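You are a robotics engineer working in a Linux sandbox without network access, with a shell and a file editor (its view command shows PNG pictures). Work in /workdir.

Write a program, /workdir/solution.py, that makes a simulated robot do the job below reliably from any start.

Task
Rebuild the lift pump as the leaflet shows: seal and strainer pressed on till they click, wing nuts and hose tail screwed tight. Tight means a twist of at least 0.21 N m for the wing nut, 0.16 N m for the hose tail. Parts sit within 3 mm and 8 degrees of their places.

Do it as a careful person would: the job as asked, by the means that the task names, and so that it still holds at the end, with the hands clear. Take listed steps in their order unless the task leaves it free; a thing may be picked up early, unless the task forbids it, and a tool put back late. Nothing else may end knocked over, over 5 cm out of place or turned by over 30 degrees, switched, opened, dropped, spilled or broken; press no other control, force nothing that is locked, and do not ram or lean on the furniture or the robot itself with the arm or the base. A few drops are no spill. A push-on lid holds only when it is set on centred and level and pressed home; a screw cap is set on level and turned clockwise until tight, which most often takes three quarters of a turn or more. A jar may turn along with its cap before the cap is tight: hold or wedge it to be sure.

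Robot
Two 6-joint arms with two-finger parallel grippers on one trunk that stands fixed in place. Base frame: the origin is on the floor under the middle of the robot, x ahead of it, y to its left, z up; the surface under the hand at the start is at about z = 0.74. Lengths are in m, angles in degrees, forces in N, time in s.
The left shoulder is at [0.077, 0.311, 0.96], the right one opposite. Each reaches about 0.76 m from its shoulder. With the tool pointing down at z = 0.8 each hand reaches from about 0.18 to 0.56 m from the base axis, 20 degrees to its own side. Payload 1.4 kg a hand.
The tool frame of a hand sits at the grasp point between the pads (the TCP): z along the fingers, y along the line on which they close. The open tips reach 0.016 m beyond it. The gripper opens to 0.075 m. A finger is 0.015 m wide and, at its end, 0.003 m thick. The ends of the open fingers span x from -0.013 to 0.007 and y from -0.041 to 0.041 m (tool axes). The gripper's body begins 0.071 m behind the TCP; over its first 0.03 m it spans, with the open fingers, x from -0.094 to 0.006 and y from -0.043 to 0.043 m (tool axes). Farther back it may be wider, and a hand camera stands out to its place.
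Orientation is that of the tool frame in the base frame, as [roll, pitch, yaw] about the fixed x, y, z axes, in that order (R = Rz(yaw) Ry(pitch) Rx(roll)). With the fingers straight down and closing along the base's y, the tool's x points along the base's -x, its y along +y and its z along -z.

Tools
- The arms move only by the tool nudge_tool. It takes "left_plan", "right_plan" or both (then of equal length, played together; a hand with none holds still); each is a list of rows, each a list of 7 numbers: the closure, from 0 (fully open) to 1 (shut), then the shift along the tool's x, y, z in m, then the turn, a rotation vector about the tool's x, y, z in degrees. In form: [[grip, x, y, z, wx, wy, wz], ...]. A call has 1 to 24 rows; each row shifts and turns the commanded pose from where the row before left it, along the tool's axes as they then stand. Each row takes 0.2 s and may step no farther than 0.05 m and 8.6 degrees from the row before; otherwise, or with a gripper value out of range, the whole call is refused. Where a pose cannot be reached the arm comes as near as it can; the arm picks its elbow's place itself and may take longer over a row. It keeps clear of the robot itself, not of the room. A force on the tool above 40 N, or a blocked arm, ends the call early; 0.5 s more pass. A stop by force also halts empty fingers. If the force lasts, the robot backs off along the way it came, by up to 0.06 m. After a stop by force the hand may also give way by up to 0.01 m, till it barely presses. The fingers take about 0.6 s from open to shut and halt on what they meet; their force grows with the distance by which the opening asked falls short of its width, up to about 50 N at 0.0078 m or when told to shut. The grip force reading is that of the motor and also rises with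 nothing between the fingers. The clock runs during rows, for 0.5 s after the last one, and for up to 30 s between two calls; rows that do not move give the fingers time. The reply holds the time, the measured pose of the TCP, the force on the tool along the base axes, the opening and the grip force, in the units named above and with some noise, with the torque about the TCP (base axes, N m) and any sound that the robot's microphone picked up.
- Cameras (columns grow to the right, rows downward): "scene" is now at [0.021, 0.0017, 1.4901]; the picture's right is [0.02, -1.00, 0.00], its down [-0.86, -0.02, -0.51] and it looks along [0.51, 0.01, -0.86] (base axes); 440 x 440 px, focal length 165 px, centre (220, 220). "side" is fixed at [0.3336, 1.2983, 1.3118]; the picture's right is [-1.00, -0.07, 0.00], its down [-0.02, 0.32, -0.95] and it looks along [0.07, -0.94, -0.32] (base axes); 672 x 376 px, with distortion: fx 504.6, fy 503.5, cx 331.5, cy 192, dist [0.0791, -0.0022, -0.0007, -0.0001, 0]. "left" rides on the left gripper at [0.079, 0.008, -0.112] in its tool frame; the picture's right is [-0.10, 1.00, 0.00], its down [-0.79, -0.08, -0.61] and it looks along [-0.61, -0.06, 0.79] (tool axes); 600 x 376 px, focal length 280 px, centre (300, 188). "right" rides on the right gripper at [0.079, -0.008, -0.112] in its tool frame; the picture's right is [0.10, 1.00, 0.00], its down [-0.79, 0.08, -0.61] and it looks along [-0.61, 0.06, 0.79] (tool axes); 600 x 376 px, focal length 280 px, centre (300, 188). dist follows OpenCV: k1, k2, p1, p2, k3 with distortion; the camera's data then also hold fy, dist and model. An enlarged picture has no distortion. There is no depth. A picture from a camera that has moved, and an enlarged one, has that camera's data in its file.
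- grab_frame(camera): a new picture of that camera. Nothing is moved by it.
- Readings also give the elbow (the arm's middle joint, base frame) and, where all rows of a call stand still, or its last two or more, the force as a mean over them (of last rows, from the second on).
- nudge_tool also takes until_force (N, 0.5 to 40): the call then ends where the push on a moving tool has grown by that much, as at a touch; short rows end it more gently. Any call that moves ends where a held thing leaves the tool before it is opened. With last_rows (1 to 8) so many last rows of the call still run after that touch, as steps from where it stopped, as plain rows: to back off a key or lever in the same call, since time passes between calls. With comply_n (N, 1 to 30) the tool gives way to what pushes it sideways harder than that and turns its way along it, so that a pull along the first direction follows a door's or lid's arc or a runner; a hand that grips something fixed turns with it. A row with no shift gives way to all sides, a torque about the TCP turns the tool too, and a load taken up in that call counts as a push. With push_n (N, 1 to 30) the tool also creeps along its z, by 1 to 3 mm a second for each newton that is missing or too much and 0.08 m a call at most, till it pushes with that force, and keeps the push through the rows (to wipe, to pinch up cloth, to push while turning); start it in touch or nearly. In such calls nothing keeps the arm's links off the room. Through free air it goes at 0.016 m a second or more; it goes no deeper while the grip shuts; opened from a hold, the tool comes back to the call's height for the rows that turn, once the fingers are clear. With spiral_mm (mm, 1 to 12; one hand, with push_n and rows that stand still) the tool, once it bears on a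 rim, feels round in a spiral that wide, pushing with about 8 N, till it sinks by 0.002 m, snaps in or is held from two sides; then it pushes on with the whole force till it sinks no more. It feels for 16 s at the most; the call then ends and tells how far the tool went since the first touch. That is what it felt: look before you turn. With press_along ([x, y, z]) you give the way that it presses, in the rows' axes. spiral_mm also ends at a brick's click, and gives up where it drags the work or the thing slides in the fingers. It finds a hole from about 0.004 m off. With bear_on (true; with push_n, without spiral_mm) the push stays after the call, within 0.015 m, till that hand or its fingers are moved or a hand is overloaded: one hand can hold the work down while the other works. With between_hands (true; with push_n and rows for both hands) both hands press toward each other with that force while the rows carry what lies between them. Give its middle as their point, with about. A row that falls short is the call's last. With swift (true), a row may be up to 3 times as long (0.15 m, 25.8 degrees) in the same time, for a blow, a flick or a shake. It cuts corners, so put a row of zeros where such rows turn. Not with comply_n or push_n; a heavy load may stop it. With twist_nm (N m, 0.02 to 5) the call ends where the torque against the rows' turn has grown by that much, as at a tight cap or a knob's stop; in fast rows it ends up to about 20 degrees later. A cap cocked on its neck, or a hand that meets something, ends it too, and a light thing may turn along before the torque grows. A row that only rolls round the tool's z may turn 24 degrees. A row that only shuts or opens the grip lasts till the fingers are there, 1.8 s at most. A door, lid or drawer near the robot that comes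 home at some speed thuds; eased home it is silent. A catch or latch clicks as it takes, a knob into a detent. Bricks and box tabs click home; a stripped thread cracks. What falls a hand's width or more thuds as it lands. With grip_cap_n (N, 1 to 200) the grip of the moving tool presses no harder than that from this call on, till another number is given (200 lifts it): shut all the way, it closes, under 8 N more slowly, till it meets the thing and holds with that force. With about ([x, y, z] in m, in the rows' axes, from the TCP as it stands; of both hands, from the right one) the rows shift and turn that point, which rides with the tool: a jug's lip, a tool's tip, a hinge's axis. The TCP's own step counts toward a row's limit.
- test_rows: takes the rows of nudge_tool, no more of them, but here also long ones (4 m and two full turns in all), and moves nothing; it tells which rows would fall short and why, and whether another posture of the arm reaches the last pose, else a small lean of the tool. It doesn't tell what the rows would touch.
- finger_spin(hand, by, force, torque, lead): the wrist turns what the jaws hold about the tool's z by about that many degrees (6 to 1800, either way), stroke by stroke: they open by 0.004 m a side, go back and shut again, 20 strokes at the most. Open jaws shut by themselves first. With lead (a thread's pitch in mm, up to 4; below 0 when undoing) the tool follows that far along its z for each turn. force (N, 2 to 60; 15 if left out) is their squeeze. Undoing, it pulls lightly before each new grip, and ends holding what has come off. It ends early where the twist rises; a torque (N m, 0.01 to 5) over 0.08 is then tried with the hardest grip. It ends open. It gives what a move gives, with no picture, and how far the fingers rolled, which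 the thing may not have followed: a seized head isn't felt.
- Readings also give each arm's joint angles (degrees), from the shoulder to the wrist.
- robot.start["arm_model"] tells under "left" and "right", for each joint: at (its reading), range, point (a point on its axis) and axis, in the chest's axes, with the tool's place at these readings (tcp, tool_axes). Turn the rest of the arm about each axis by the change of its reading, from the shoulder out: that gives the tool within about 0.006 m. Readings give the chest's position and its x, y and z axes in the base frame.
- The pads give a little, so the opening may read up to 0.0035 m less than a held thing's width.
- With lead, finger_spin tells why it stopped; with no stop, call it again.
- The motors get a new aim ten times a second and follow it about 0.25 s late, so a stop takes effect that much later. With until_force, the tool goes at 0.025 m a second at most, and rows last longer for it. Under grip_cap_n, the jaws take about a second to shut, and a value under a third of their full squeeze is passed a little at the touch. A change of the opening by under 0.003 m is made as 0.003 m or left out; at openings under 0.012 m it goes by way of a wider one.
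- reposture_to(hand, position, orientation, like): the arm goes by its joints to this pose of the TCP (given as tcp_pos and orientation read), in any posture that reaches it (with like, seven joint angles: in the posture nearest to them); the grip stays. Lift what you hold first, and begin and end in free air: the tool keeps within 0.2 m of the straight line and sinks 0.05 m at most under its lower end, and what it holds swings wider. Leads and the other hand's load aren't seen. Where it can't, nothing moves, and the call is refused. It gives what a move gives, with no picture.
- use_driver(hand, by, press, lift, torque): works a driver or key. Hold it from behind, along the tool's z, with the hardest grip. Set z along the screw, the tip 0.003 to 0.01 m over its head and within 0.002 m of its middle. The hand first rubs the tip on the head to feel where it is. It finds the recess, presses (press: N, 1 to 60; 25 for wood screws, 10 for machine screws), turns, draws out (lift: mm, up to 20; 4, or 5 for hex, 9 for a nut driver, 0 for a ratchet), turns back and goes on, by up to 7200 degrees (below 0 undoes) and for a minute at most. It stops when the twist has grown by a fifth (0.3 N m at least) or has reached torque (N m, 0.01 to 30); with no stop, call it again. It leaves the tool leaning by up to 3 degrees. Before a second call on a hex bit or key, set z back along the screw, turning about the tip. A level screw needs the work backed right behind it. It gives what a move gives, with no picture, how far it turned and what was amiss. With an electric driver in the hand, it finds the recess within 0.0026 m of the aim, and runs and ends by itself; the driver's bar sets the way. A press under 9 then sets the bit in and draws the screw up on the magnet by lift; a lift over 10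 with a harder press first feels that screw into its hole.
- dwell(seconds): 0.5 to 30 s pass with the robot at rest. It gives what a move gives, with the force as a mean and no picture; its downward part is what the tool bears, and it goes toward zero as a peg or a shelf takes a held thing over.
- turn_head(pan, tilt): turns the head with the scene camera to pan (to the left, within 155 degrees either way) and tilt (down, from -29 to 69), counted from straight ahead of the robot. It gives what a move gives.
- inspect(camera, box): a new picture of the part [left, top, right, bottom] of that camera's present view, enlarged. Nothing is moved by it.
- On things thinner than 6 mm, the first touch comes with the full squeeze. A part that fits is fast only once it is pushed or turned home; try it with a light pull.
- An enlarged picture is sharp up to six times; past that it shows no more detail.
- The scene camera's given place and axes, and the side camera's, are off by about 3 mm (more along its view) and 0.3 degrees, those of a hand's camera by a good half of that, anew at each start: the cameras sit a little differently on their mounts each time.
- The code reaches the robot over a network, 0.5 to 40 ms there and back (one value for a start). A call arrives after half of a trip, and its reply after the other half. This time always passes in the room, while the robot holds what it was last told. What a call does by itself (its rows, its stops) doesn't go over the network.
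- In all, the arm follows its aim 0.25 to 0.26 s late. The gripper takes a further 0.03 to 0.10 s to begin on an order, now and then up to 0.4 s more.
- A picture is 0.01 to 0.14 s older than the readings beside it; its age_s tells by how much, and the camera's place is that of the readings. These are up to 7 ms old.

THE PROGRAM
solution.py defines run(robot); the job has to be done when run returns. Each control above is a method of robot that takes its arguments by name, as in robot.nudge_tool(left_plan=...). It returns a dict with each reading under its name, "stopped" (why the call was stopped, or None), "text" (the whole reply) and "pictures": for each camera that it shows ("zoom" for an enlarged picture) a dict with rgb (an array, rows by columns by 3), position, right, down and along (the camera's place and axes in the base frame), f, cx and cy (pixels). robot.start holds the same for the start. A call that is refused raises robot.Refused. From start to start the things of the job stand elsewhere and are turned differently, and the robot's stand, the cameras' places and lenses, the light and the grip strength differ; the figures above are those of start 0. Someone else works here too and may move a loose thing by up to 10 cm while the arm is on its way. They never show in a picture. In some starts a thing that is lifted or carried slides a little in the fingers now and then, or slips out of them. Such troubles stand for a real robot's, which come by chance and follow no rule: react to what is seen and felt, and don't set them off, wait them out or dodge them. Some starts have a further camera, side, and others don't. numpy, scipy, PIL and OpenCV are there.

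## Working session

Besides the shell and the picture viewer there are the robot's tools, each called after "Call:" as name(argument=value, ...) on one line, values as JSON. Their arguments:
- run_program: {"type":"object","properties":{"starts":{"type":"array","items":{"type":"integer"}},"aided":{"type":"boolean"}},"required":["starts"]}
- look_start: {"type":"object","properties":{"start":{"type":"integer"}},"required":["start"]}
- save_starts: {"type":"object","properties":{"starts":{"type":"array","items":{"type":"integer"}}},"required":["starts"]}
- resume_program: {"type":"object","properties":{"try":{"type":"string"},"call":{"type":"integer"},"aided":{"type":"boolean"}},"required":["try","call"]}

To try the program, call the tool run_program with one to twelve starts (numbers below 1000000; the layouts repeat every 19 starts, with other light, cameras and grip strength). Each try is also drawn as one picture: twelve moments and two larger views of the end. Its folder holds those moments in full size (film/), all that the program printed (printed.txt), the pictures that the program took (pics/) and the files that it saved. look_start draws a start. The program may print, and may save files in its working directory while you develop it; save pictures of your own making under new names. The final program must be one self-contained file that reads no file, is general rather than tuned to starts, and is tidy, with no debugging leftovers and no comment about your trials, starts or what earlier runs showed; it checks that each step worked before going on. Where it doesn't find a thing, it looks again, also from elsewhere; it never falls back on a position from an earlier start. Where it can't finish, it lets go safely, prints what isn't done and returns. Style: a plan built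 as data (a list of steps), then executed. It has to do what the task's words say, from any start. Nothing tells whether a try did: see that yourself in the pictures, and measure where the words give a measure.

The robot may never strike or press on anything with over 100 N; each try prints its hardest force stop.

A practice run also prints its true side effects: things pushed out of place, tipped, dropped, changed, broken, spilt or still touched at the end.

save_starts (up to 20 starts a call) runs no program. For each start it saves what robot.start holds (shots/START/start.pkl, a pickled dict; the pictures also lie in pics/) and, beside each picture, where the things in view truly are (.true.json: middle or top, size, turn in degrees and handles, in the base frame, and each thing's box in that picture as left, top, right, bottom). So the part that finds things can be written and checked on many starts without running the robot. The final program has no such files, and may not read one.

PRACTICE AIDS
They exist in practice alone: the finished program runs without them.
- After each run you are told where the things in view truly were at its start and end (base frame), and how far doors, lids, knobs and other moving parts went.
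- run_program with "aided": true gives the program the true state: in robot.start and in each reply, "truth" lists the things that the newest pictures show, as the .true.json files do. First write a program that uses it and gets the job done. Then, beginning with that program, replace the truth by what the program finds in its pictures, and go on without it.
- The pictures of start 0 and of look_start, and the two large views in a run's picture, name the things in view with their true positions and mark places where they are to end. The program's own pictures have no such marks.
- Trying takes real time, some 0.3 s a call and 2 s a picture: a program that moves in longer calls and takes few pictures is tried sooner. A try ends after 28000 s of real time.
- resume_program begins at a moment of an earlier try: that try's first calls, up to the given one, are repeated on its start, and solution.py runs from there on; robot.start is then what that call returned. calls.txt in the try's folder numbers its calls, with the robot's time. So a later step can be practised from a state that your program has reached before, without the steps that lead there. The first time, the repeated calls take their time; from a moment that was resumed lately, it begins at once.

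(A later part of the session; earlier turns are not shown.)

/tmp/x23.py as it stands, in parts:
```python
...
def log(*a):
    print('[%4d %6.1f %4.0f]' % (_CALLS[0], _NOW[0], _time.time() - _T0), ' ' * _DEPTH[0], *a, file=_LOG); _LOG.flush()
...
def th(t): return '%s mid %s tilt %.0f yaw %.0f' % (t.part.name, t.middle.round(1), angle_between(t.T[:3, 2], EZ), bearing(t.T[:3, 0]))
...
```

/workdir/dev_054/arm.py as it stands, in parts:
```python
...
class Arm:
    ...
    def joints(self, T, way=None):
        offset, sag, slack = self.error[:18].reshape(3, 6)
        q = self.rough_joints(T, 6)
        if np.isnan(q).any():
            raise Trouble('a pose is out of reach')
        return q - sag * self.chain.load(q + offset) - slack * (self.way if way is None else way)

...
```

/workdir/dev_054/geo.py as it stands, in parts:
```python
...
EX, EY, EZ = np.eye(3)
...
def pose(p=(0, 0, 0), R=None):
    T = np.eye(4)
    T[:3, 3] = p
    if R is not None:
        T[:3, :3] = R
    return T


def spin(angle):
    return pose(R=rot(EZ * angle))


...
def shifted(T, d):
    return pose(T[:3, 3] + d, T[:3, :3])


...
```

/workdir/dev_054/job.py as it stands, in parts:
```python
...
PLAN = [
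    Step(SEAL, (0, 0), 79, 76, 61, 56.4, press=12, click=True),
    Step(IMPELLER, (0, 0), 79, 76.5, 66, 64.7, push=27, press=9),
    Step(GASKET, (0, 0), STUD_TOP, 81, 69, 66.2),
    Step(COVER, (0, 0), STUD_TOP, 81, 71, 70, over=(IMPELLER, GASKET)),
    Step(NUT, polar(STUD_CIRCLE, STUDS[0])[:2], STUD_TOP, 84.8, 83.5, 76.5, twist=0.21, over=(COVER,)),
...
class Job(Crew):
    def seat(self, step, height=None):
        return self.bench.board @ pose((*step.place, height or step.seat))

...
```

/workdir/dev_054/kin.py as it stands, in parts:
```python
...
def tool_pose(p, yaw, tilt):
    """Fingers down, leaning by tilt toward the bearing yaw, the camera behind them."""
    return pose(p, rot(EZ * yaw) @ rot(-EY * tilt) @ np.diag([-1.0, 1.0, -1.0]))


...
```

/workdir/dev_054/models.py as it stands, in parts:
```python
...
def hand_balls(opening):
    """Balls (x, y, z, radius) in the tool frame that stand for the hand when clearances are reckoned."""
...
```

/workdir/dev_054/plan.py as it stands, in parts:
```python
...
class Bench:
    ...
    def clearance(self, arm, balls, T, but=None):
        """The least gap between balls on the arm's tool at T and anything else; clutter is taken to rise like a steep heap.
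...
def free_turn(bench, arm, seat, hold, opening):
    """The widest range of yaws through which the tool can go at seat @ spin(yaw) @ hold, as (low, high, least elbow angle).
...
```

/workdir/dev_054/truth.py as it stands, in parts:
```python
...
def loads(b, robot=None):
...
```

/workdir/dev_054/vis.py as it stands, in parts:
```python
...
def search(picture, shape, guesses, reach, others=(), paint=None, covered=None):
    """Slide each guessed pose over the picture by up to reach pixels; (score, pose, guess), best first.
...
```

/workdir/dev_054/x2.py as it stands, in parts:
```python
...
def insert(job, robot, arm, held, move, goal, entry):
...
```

View /workdir/pics/m.png

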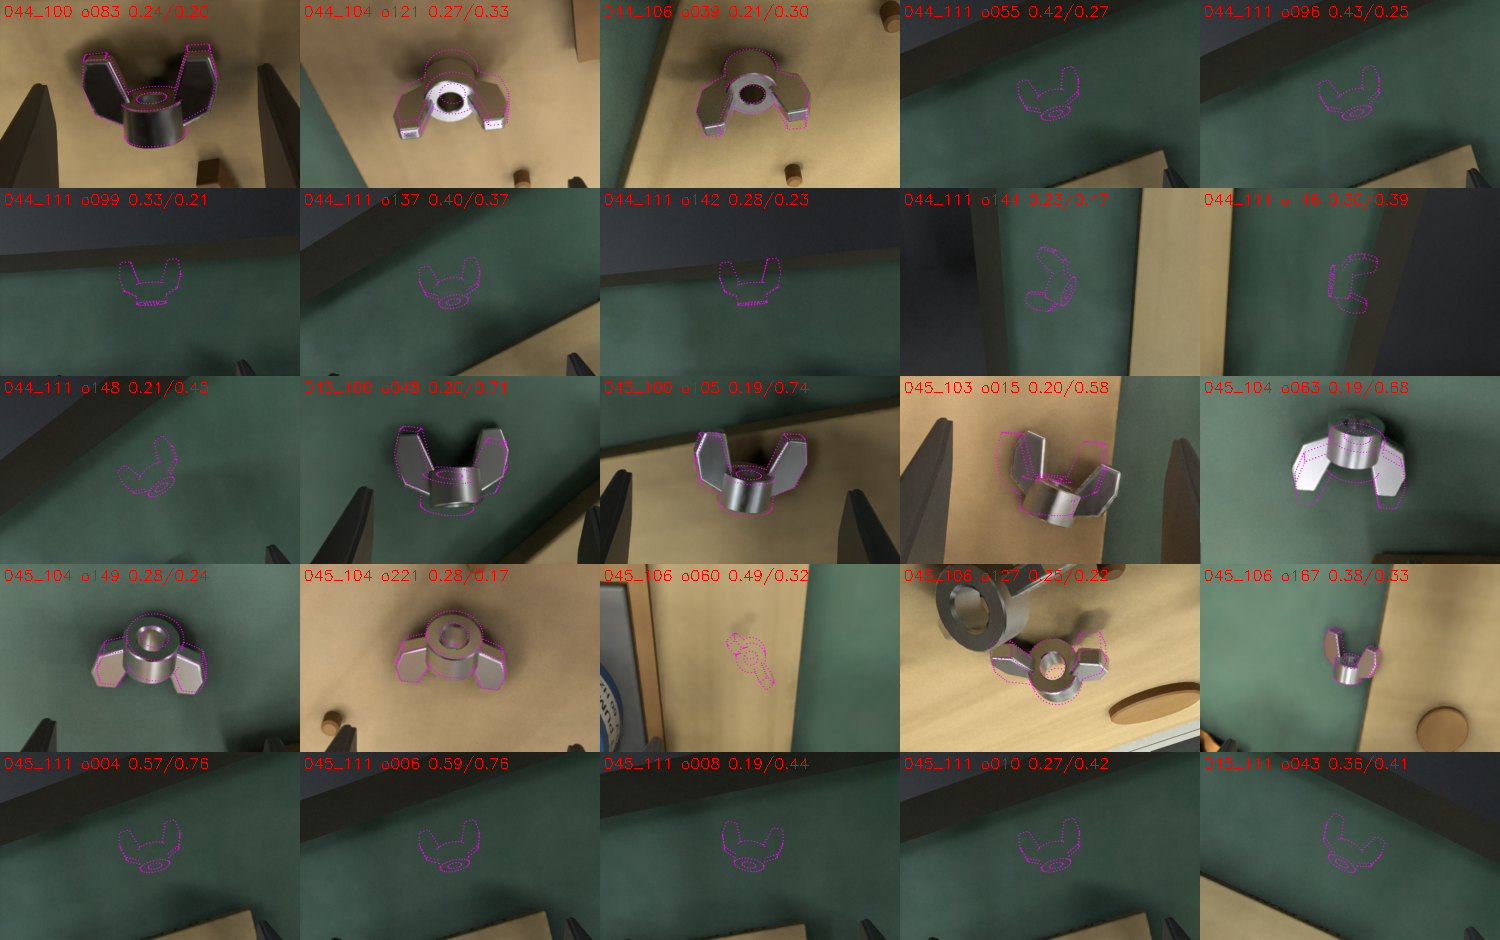

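```bash
cd /workdir; cat > t79.py <<'E'
import glob,re
for f in sorted(glob.glob('runs/04[4-9]_*/log.txt')+glob.glob('runs/05*_*/log.txt')):
    L=open(f).read().split('\n')
    for i,l in enumerate(L):
        if 'passed its limit' in l and '!!' in l:
            step=[x for x in L[:i] if 'STEP' in x][-1:]; tr=[x for x in L[:i] if 'travel' in x][-1]
            c=lambda x:' '.join(x[18:].split())[:95]
            print('==',f[5:17],l[:6],step and c(step[0]),'|',c(tr), re.search(r'row \d+',l).group(0))
            for x in [x for x in L[i-9:i-1] if '!!' not in x and 'learn' not in x][-6:]: print('     ',c(x))
E
python3 t79.py
```

```text
== 044_start104 [ 730  STEP 6 wing nut again 1 | travel left p [453.5 43. 887.3] yaw 72 tilt 15 side 0 row 1
      on seat wing nut True 0.41 [ 0.1 0.13 2.37 0.75 -0.41 106.86] .2] yaw 72 tilt 15 side -0 [] o13
      <nudge_tool {'twist_nm': 0.15, 'swift': True}> stopped in row 16 (left hand): the torque grew b
      lag 1.60 twist 0.25 open 28.3 wring 0.11
      lag 2.19 twist 0.32 open 28.3 wring 0.21
      lag 3.21 twist 0.62 open 28.3 wring 0.40
      lag 0.22 twist 0.12 open 28.3 wring -0.14
== 044_start104 [ 756  STEP 6 wing nut again 2 | travel left p [453.5 43. 881.6] yaw 72 tilt 15 side 0 row 1
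      on seat wing nut True 0.48 [ -0.24 0.25 1.18 0.86 -0.28 120.45] 5.4] yaw 72 tilt 15 side 0 [] o
      <nudge_tool {'twist_nm': 0.15, 'swift': True}> stopped in row 17 (left hand): the torque grew b
      lag 1.52 twist 0.14 open 28.3 wring 0.09
      lag 2.08 twist 0.24 open 28.3 wring 0.19
      lag 3.32 twist 0.47 open 28.3 wring 0.42
      lag 0.26 twist 0.07 open 28.3 wring -0.13
== 044_start106 [ 718  STEP 6 wing nut again 0 | travel left p [410.4 43. 886.9] yaw 79 tilt 15 side 0 row 1
      on seat wing nut True 0.42 [ -0.03 0.15 2.42 0.07 -1.21 118.27] .2] yaw 79 tilt 15 side -0 [] o
      <nudge_tool {'twist_nm': 0.15, 'swift': True}> stopped in row 18 (left hand): the torque grew b
      lag 1.28 twist 0.20 open 28.3 wring 0.05
      lag 1.98 twist 0.28 open 28.3 wring 0.18
      lag 2.97 twist 0.41 open 28.3 wring 0.35
      lag 0.34 twist 0.05 open 28.3 wring -0.12
== 044_start111 [ 228  STEP 4 wing nut again 1 | travel right p [326.7 -90.6 798.1] yaw 73 tilt 5 side -0 row 2
      TAKE wing nut mid [242.4 -63.4 760.7] tilt 90 yaw -77
      sight False wing nut mid [242.4 -63.4 760.7] tilt 90 yaw -77 moved [0. 0. 0. 0. 0. 0.] ['0.00/0
      grip right 0.0 -> 28.5
      held True wing nut 0.41 [-2.48 -1.01 1.2 2.14 0.01 5.15] open 28.5 world wing nut mid [242.6 -6
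      SET DOWN
      travel right p [326.7 -90.6 798.1] yaw 73 tilt 5 side -0
== 045_start102 [ 104  [] | travel left p [227.3 -84.1 813.5] yaw -116 tilt 50 side 0 row 5
      sight True wing nut mid [225.9 -86.9 760.7] tilt 89 yaw -26 moved [ 0.12 0.04 -0.61 0.69 2.22 0
      grip right 0.0 -> 28.8
      EXP s 7 t -10 F 18 pre 1 dz 1.3 along 0.2 way 1 ok [28.8 28.8 28.8 28.8 28.8]
      travel left p [227.3 -84.1 813.5] yaw -116 tilt 50 side 0
      sight True wing nut mid [223.3 -87.4 760.8] tilt 91 yaw -26 moved [-2.55 -0.63 0.53 1.26 -3.03 
      sight True wing nut mid [223. -86.6 758.3] tilt 92 yaw -26 moved [-0.13 0.8 -2.44 0.28 -0.86 -0
== 045_start102 [ 415  [] | travel left p [226.7 -82.8 813.5] yaw -116 tilt 50 side 0 row 5
      held True wing nut 0.45 [ 0.08 -0.14 -0.98 1.03 -0.64 -0.7 ] open 29.1 world wing nut mid [451.
      travel left p [228.9 -87.9 851.8] yaw -27 tilt -0 side 0
      sight True wing nut mid [225.4 -85.6 760.7] tilt 90 yaw -26 moved [ 2.25 1.05 2.16 -1.39 1.17 1
      travel left p [226.7 -82.8 813.5] yaw -116 tilt 50 side 0
      sight True wing nut mid [226.9 -86. 760.2] tilt 91 yaw -26 moved [ 1.5 -0.43 -0.32 0.79 -0.5 0.
      sight True wing nut mid [226.8 -84.5 757.5] tilt 91 yaw -26 moved [-0.07 1.47 -2.86 0.13 1.29 -
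== 045_start104 [ 820  [] | travel right p [ 305.2 -252.5 801.3] yaw 50 tilt 35 side 0 row 1
      held True wing nut 0.42 [-0.56 1.26 3.43 -4.06 19.43 -4.81] open 28.9 world wing nut mid [ 314.
      travel right p [ 337.1 -224.6 840.9] yaw 15 tilt -0 side 0
      sight True wing nut mid [ 310.6 -246. 746.3] tilt 95 yaw -40 moved [-17.56 -16.01 -3.5 -26.37 1
      travel right p [ 305.2 -252.5 801.3] yaw 50 tilt 35 side 0
      sight True wing nut mid [ 310.3 -245.8 746.8] tilt 92 yaw -38 moved [-0.35 0.25 0.07 -5.08 -1.7
      sight True wing nut mid [ 310.9 -245.7 747.6] tilt 90 yaw -38 moved [ 0.71 0.08 0.45 -1.28 1.44
== 045_start99/ [  98  [] | travel right p [ 338.5 -343.4 801.1] yaw 18 tilt 40 side 1 row 1
      choose ('right', 'p [ 338.5 -343.4 756.1] yaw 18 tilt 40 side 1', 'w 29/45', array([ 1, 0, 11])
      travel right p [ 338.5 -343.4 801.1] yaw 18 tilt 40 side 1
      sight True wing nut mid [ 348.2 -340.6 746.4] tilt 90 yaw -73 moved [ 0.95 -0.6 -0.58 1.04 0.24
      choose ('right', 'p [ 339.3 -343.6 755.4] yaw 17 tilt 40 side 2', 'w 29/45', array([ 1, 0, 11])
      TAKE wing nut mid [ 348.2 -340.6 746.4] tilt 90 yaw -73
      sight False wing nut mid [ 348.2 -340.6 746.4] tilt 90 yaw -73 moved [0. 0. 0. 0. 0. 0.] ['0.27
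== 046_start114 [ 154  STEP 3 cover again 0 | travel left p [334.2 -3.9 824.7] yaw -57 tilt 31 side 4 row 1
      choose ('left', 'p [334.2 -3.9 779.7] yaw -57 tilt 31 side 4', 'w 28/44', array([ 1, 0, 11]), '
      travel left p [334.2 -3.9 824.7] yaw -57 tilt 31 side 4
      sight True cover mid [336.2 -10. 759.4] tilt 13 yaw 97 moved [ 0.3 -2.45 -3.85 -0.23 -9.26 4.2 
      choose ('left', 'p [329.1 -5.3 773.6] yaw -52 tilt 37 side 11', 'w 28/44', array([-1, 0, 11]), 
      TAKE cover mid [336.2 -10. 759.4] tilt 13 yaw 97
      sight True cover mid [336.9 -10.8 758.9] tilt 13 yaw 97 moved [ 0.72 -0.8 -0.45 -0.07 -0.26 -0.
== 046_start114 [ 190  STEP 3 cover again 1 | travel right p [492.5 9. 904.1] yaw 61 tilt 30 side -0 row 1
      try [ 0.15 0.47 -0.24 0.05 0.02 0.59] trim [-0.04 -0.17 0.12 0.08 -0.17 0.05]
      try [ 0.16 0.27 -0.12 0.18 -0.05 0.62] trim [-0.03 -0.05 -0.13 -0.05 -0.18 0.18]
      try [ 0.09 0.02 0.25 -0.16 0.18 0.53] trim [-0.01 -0.05 -0.23 -0.18 -0.22 0.27]
      try [ 0.15 0.11 0.44 -0.68 0.1 0.5 ] trim [-0.03 -0.16 -0.14 -0.12 -0.15 0.29]
      settle [-0.66 -0.72 0.54 -0.17 0.3 -0.03] tries 5
      feel_in True [-0.26 -0.02 -3.57] calls 1 F [0.3, -0.4, 0.7]
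== 052_start133 [1367  STEP 6 wing nut again 0 | travel left p [461.1 40.7 888.7] yaw 77 tilt 10 side 0 row 1
      on seat wing nut True 0.42 [ -0.02 0.25 2.07 -0.05 -0.87 122.75] .2] yaw 77 tilt 10 side -0 [] 
      <nudge_tool {'twist_nm': 0.15, 'swift': True}> stopped in row 20 (left hand): the torque grew b
      lag 1.56 twist 0.27 open 28.4 wring 0.10
      lag 2.47 twist 0.41 open 28.3 wring 0.26
      lag 3.48 twist 0.50 open 28.2 wring 0.44
      lag 0.21 twist 0.14 open 28.3 wring -0.14
```

```bash
cd /workdir; grep -n "^COVER" -A4 dev/models.py | cut -c1-220; cat > t80.py <<'E'
import sys; sys.path.insert(0,'/workdir/dev')
from off import *
job=loads(open('runs/052_start133/ck_6_1.pkl','rb').read())['job']; b=job.bench
step=PLAN[6]; seat=job.seat(step); arm=job.arms[0]
for tilt in (10,15,20,30):
    hold = tool_pose(9 * EZ, 0, tilt) @ pose((1.5 - tilt / 8, 0, - 13))
    print(tilt, free_turn(b,arm,shifted(seat,1.5*EZ),hold,42))
    for dz in (1,-1,-3):
        print('  ',dz,[ '%.1f/%.1f'%tuple(b.clearance(arm,hand_balls(o),shifted(seat,dz*EZ)@spin(y)@hold) for o in (28,42)) for y in (60,-100,-120,-140)])
    print('  ',[arm.joints(seat@spin(y)@hold).round() for y in (-100,-120,-140)])
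print([th.part.name+str(round(th.height,1)) for th in b.built])
E
OMP_NUM_THREADS=1 python3 t80.py; cat > t81.py <<'E'
import glob,re,collections
# firm readings after which the nut still turned far
for f in sorted(glob.glob('runs/04[4-9]_*/log.txt')+glob.glob('runs/05*_*/log.txt')):
    L=open(f).read().split('\n'); seq=[]; step=''
    for l in L+['STEP x']:
        if 'STEP' in l:
            for i,(t,row,h,tr) in enumerate(seq):
                if t>0.26 and sum(x[0]==0 for x in seq[i+1:i+4])>=2: print(f[5:17],step,'%.2f'%t,row,h,tr,[round(x[0],2) for x in seq[i+1:i+6]])
            seq=[]; step=l[l.find('STEP'):][:7]
        if 'travel' in l: tr=' '.join(l.split()[-6:-2])+' '+l.split('travel')[1].split()[0]
        if 'on seat' in l: h=re.search(r'\[([^\[\]]*)\]',l[20:]).group(1).split(); h=(h[2],h[5]); row=None
        if 'torque grew' in l: row=re.search(r'row (\d+)',l).group(1)
        m=re.search(r'\] +tighten ([-\d.]+)',l)
        if m: seq.append((float(m.group(1)),row,h,tr))
E
python3 t81.py
```

```text
136:COVER = Part('cover', [Lathe([(9.9, 0), (29, 0), (29, 6.5), (26.8, 6.5), (26.8, 9.6), (13.9, 9.6), (13.9, 23.5), (9.9, 23.5)]),
137-                       *ears(12, 6.5)],
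138-             GREY, 120, across(27.8, 18, range(0, 120, 15)), [(0, 0, 15)])
139-NUT = Part('wing nut', [tube(3.3, 7, 0, 8.5), *[Convex([(s * x, y, z) for x, z in WING for y in (-2.2, 2.2)]) for s in (-1, 1)]],
140-           GREY, 180, across(14, 6) + across(28.8, 12.6, [90]) + across(28.8, 12.6, [73, 107], contact=12 * EX),
10 (np.float64(-147.4652803959171), np.float64(77.5347196040829), 54)
   1 ['3.3/3.2', '4.6/2.3', '3.3/3.1', '3.2/2.9']
   -1 ['1.6/1.2', '2.7/1.1', '1.6/1.1', '1.2/1.2']
   -3 ['0.6/-0.8', '1.0/-0.5', '0.6/-0.9', '-0.2/-0.8']
   [array([-34.,  52.,  57.,  69.,  99.,  63.]), array([-34.,  52.,  57.,  72., 100.,  84.]), array([-34.,  52.,  57.,  76.,  99., 104.])]
15 (np.float64(-87.4652803959171), np.float64(22.534719604082905), 64)
   1 ['3.0/2.9', '4.6/2.8', '3.0/2.8', '2.9/2.8']
   -1 ['1.3/0.9', '2.8/0.8', '1.3/0.8', '0.9/0.9']
   -3 ['0.6/-1.1', '1.1/-0.5', '0.7/-1.2', '-0.0/-1.1']
   [array([-32.,  50.,  62.,  65., 103.,  65.]), array([-32.,  52.,  57.,  72., 105.,  85.]), array([-32.,  54.,  53.,  80., 104., 106.])]
20 (np.float64(-102.4652803959171), np.float64(37.53471960408291), 64)
   1 ['2.9/2.8', '4.4/2.6', '2.8/2.7', '2.8/2.7']
   -1 ['1.1/0.8', '2.9/0.6', '1.1/0.7', '1.0/0.8']
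   -3 ['0.6/-1.2', '1.4/-1.2', '0.6/-1.3', '-0.2/-1.2']
   [array([-30.,  48.,  66.,  62., 108.,  66.]), array([-30.,  52.,  57.,  73., 110.,  87.]), array([-30.,  57.,  48.,  84., 108., 108.])]
30 (np.float64(-107.4652803959171), np.float64(42.53471960408291), 64)
   1 ['3.0/2.9', '4.1/2.8', '2.9/2.9', '3.3/2.4']
   -1 ['1.1/0.9', '2.8/0.8', '1.1/0.9', '1.7/0.9']
   -3 ['0.4/-1.1', '1.7/-1.2', '0.5/-1.1', '0.4/-1.1']
   [array([-27.,  45.,  72.,  56., 118.,  68.]), array([-26.,  53.,  56.,  75., 120.,  92.]), array([-27.,  66.,  32.,  97., 117., 114.])]
['seal57.0', 'impeller64.7', 'gasket66.8', 'cover69.7', 'wing nut77.5', 'wing nut77.3']
044_start110 STEP 4  0.34 6 ('2.07', '138.67') yaw 80 tilt 45 right [0.0, 0.0, 0.45, 0.0, 0.11]
044_start110 STEP 4  0.45 8 ('1.32', '154.22') yaw 80 tilt 45 right [0.0, 0.11, 0.0, 0.19, 0.38]
044_start95/ STEP 5  0.28 5 ('1.68', '97.73') yaw 27 tilt 35 left [0.0, 0.0, 0.27, 0.24, 0.11]
046_start116 STEP 4  0.28 14 ('2.77', '2.52') yaw 137 tilt 10 right [0.0, 0.0, 0.18, 0.36, 0.36]
052_start133 STEP 5  0.42 5 ('0.82', '2.41') yaw 22 tilt 40 left [0.11, 0.0, 0.0, 0.23, 0.23]
052_start133 STEP 5  0.37 4 ('1.02', '127.53') yaw 22 tilt 40 left [0.0, 0.0, 0.0, 0.0, 0.0]
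052_start148 STEP 4  0.37 3 ('0.34', '-5.75') yaw 75 tilt 45 right [0.22, 0.0, 0.0, 0.39, 0.24]
```

```bash
cd /workdir && md5sum solution.py final_054.py && wc -l solution.py && python3 -m py_compile solution.py && echo compiled && grep -nE "open\(|pickle|imwrite|\.save\(|truth|start [0-9]|TODO|DEBUG|debug" solution.py | head -20; grep -n "print(" solution.py
```

```text
affe79ba7d9cb13b94a2286287acf0fe  solution.py
affe79ba7d9cb13b94a2286287acf0fe  final_054.py
2221 solution.py
compiled
2206:                print('Trouble:', trouble)
2215:            print('Not done:', ', '.join(step.part.name for step in self.todo))
2217:            print('The pump is rebuilt.')
```

```bash
cd /workdir && sed -n 1,40p solution.py && grep -n "PLAN" solution.py && tail -80 solution.py
```

```text
"""Rebuild the lift pump: seal, impeller, gasket, cover, wing nuts, strainer, poppet and hose tail.

The scene camera finds the kit and the loose parts by fitting models of them to its picture. Each arm learns its own
errors from the pump as its camera sees it. The steps of PLAN are then carried out in turn: a part is found from close
by, taken (and stood upright first if it lies), measured in the hand, put on its place, pressed or screwed home, and
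checked by sight, by its click or by its twist. A step that fails is taken up again from a new look.
"""
import collections
import contextlib
import copy
import functools
import itertools

import cv2
import numpy as np
from scipy import ndimage
from scipy.spatial import ConvexHull
from scipy.spatial.transform import Rotation

EX, EY, EZ = np.eye(3)


# ---------------------------------------------------------------- poses (mm, degrees)

def rot(vec):
    """Rotation matrix of a rotation vector in degrees."""
    return cv2.Rodrigues(np.radians(np.asarray(vec, float)))[0]


def rotvec(R):
    return np.degrees(Rotation.from_matrix(R).as_rotvec())


def pose(p=(0, 0, 0), R=None):
    T = np.eye(4)
    T[:3, 3] = p
    if R is not None:
        T[:3, :3] = R
    return T

4:errors from the pump as its camera sees it. The steps of PLAN are then carried out in turn: a part is found from close
1550:PLAN = [
1575:        self.todo, self.begun, self.runners_up = list(PLAN), False, []
1948:        for earlier in [earlier for earlier in PLAN if earlier.part in step.over]:
2211:        for left in reversed(range(len(PLAN))):
            self.set_down(move.arm)
        raise Trouble('the %s does not come into a good grip' % step.part.name)

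    def carry_out(self, step):
        """One step of the plan, or what is left of it."""
        part, thing = step.part, None
        for _ in range(2 * self.begun):
            arm = self.go_and_see(Thing(part, self.seat(step, step.caught)).crown)
            if not arm or (thing := self.find_on_seat(arm, step)):
                break
            self.bench.mishaps += [arm.tool()] * 2
        if thing and not (step.press or step.twist or self.is_home(step, thing)):
            self.bench.loose.insert(0, thing)
            thing = None
        if not thing:
            for arm in self.arms:
                arm.heard = ''
            arm = self.bring(step)
            thing = self.find_on_seat(arm, step)
        if thing and step.twist:
            thing = self.find_on_seat(self.screw(step, thing), step)
        for most in (27, 31, 34) if step.press else ():
            if thing and (thing.height > step.seat + 1.5 or step.click and not self.has_clicked()):
                thing = self.find_on_seat(self.press(step, thing, most), step)
        self.tick_off(thing)
        self.begun = False

    def advance(self, left):
        """Carry out steps till no more than so many are left."""
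        while len(self.todo) > left:
            self.carry_out(self.todo[0])

    def get_ready(self, again):
        """Find everything and calibrate both arms; again means with the head turned otherwise."""
        self.bench = None
        self.robot.turn_head(pan=(0, 6, -6)[again % 3], tilt=(60, 55, 65)[again % 3])
        self.survey()
        for arm in self.arms:
            self.calibrate(arm)

    def recover(self):
        """Free both hands, whatever they were at, and park them."""
        for arm in self.arms:
            if self.is_parked(arm) and not arm.held:
                continue
            arm.relax()
            if not arm.held or arm.opening < 3:
                arm.held = None
                arm.grip(min(max(arm.opening + 12, 30), FULL_OPENING))
            if self.bench and self.bench.clearance(arm, self.balls(arm), arm.tool()) < 15:
                self.rise(arm)
            if arm.held:
                self.set_down(arm)
            self.park(arm)

    def persist(self, action):
        """Try an action, which is told how often it has failed, till it succeeds; whether it did."""
        for failures in range(TRIES):
            try:
                if failures:
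                    self.recover()
                action(failures)
                return True
            except Exception as trouble:
                print('Trouble:', trouble)
        return False

    def work(self):
        going = self.persist(self.get_ready)
        for left in reversed(range(len(PLAN))):
            going = going and self.persist(lambda failures: self.advance(left))
        self.persist(lambda failures: self.recover())
        if self.todo:
            print('Not done:', ', '.join(step.part.name for step in self.todo))
        else:
            print('The pump is rebuilt.')


def run(robot):
    Job(robot).work()
```

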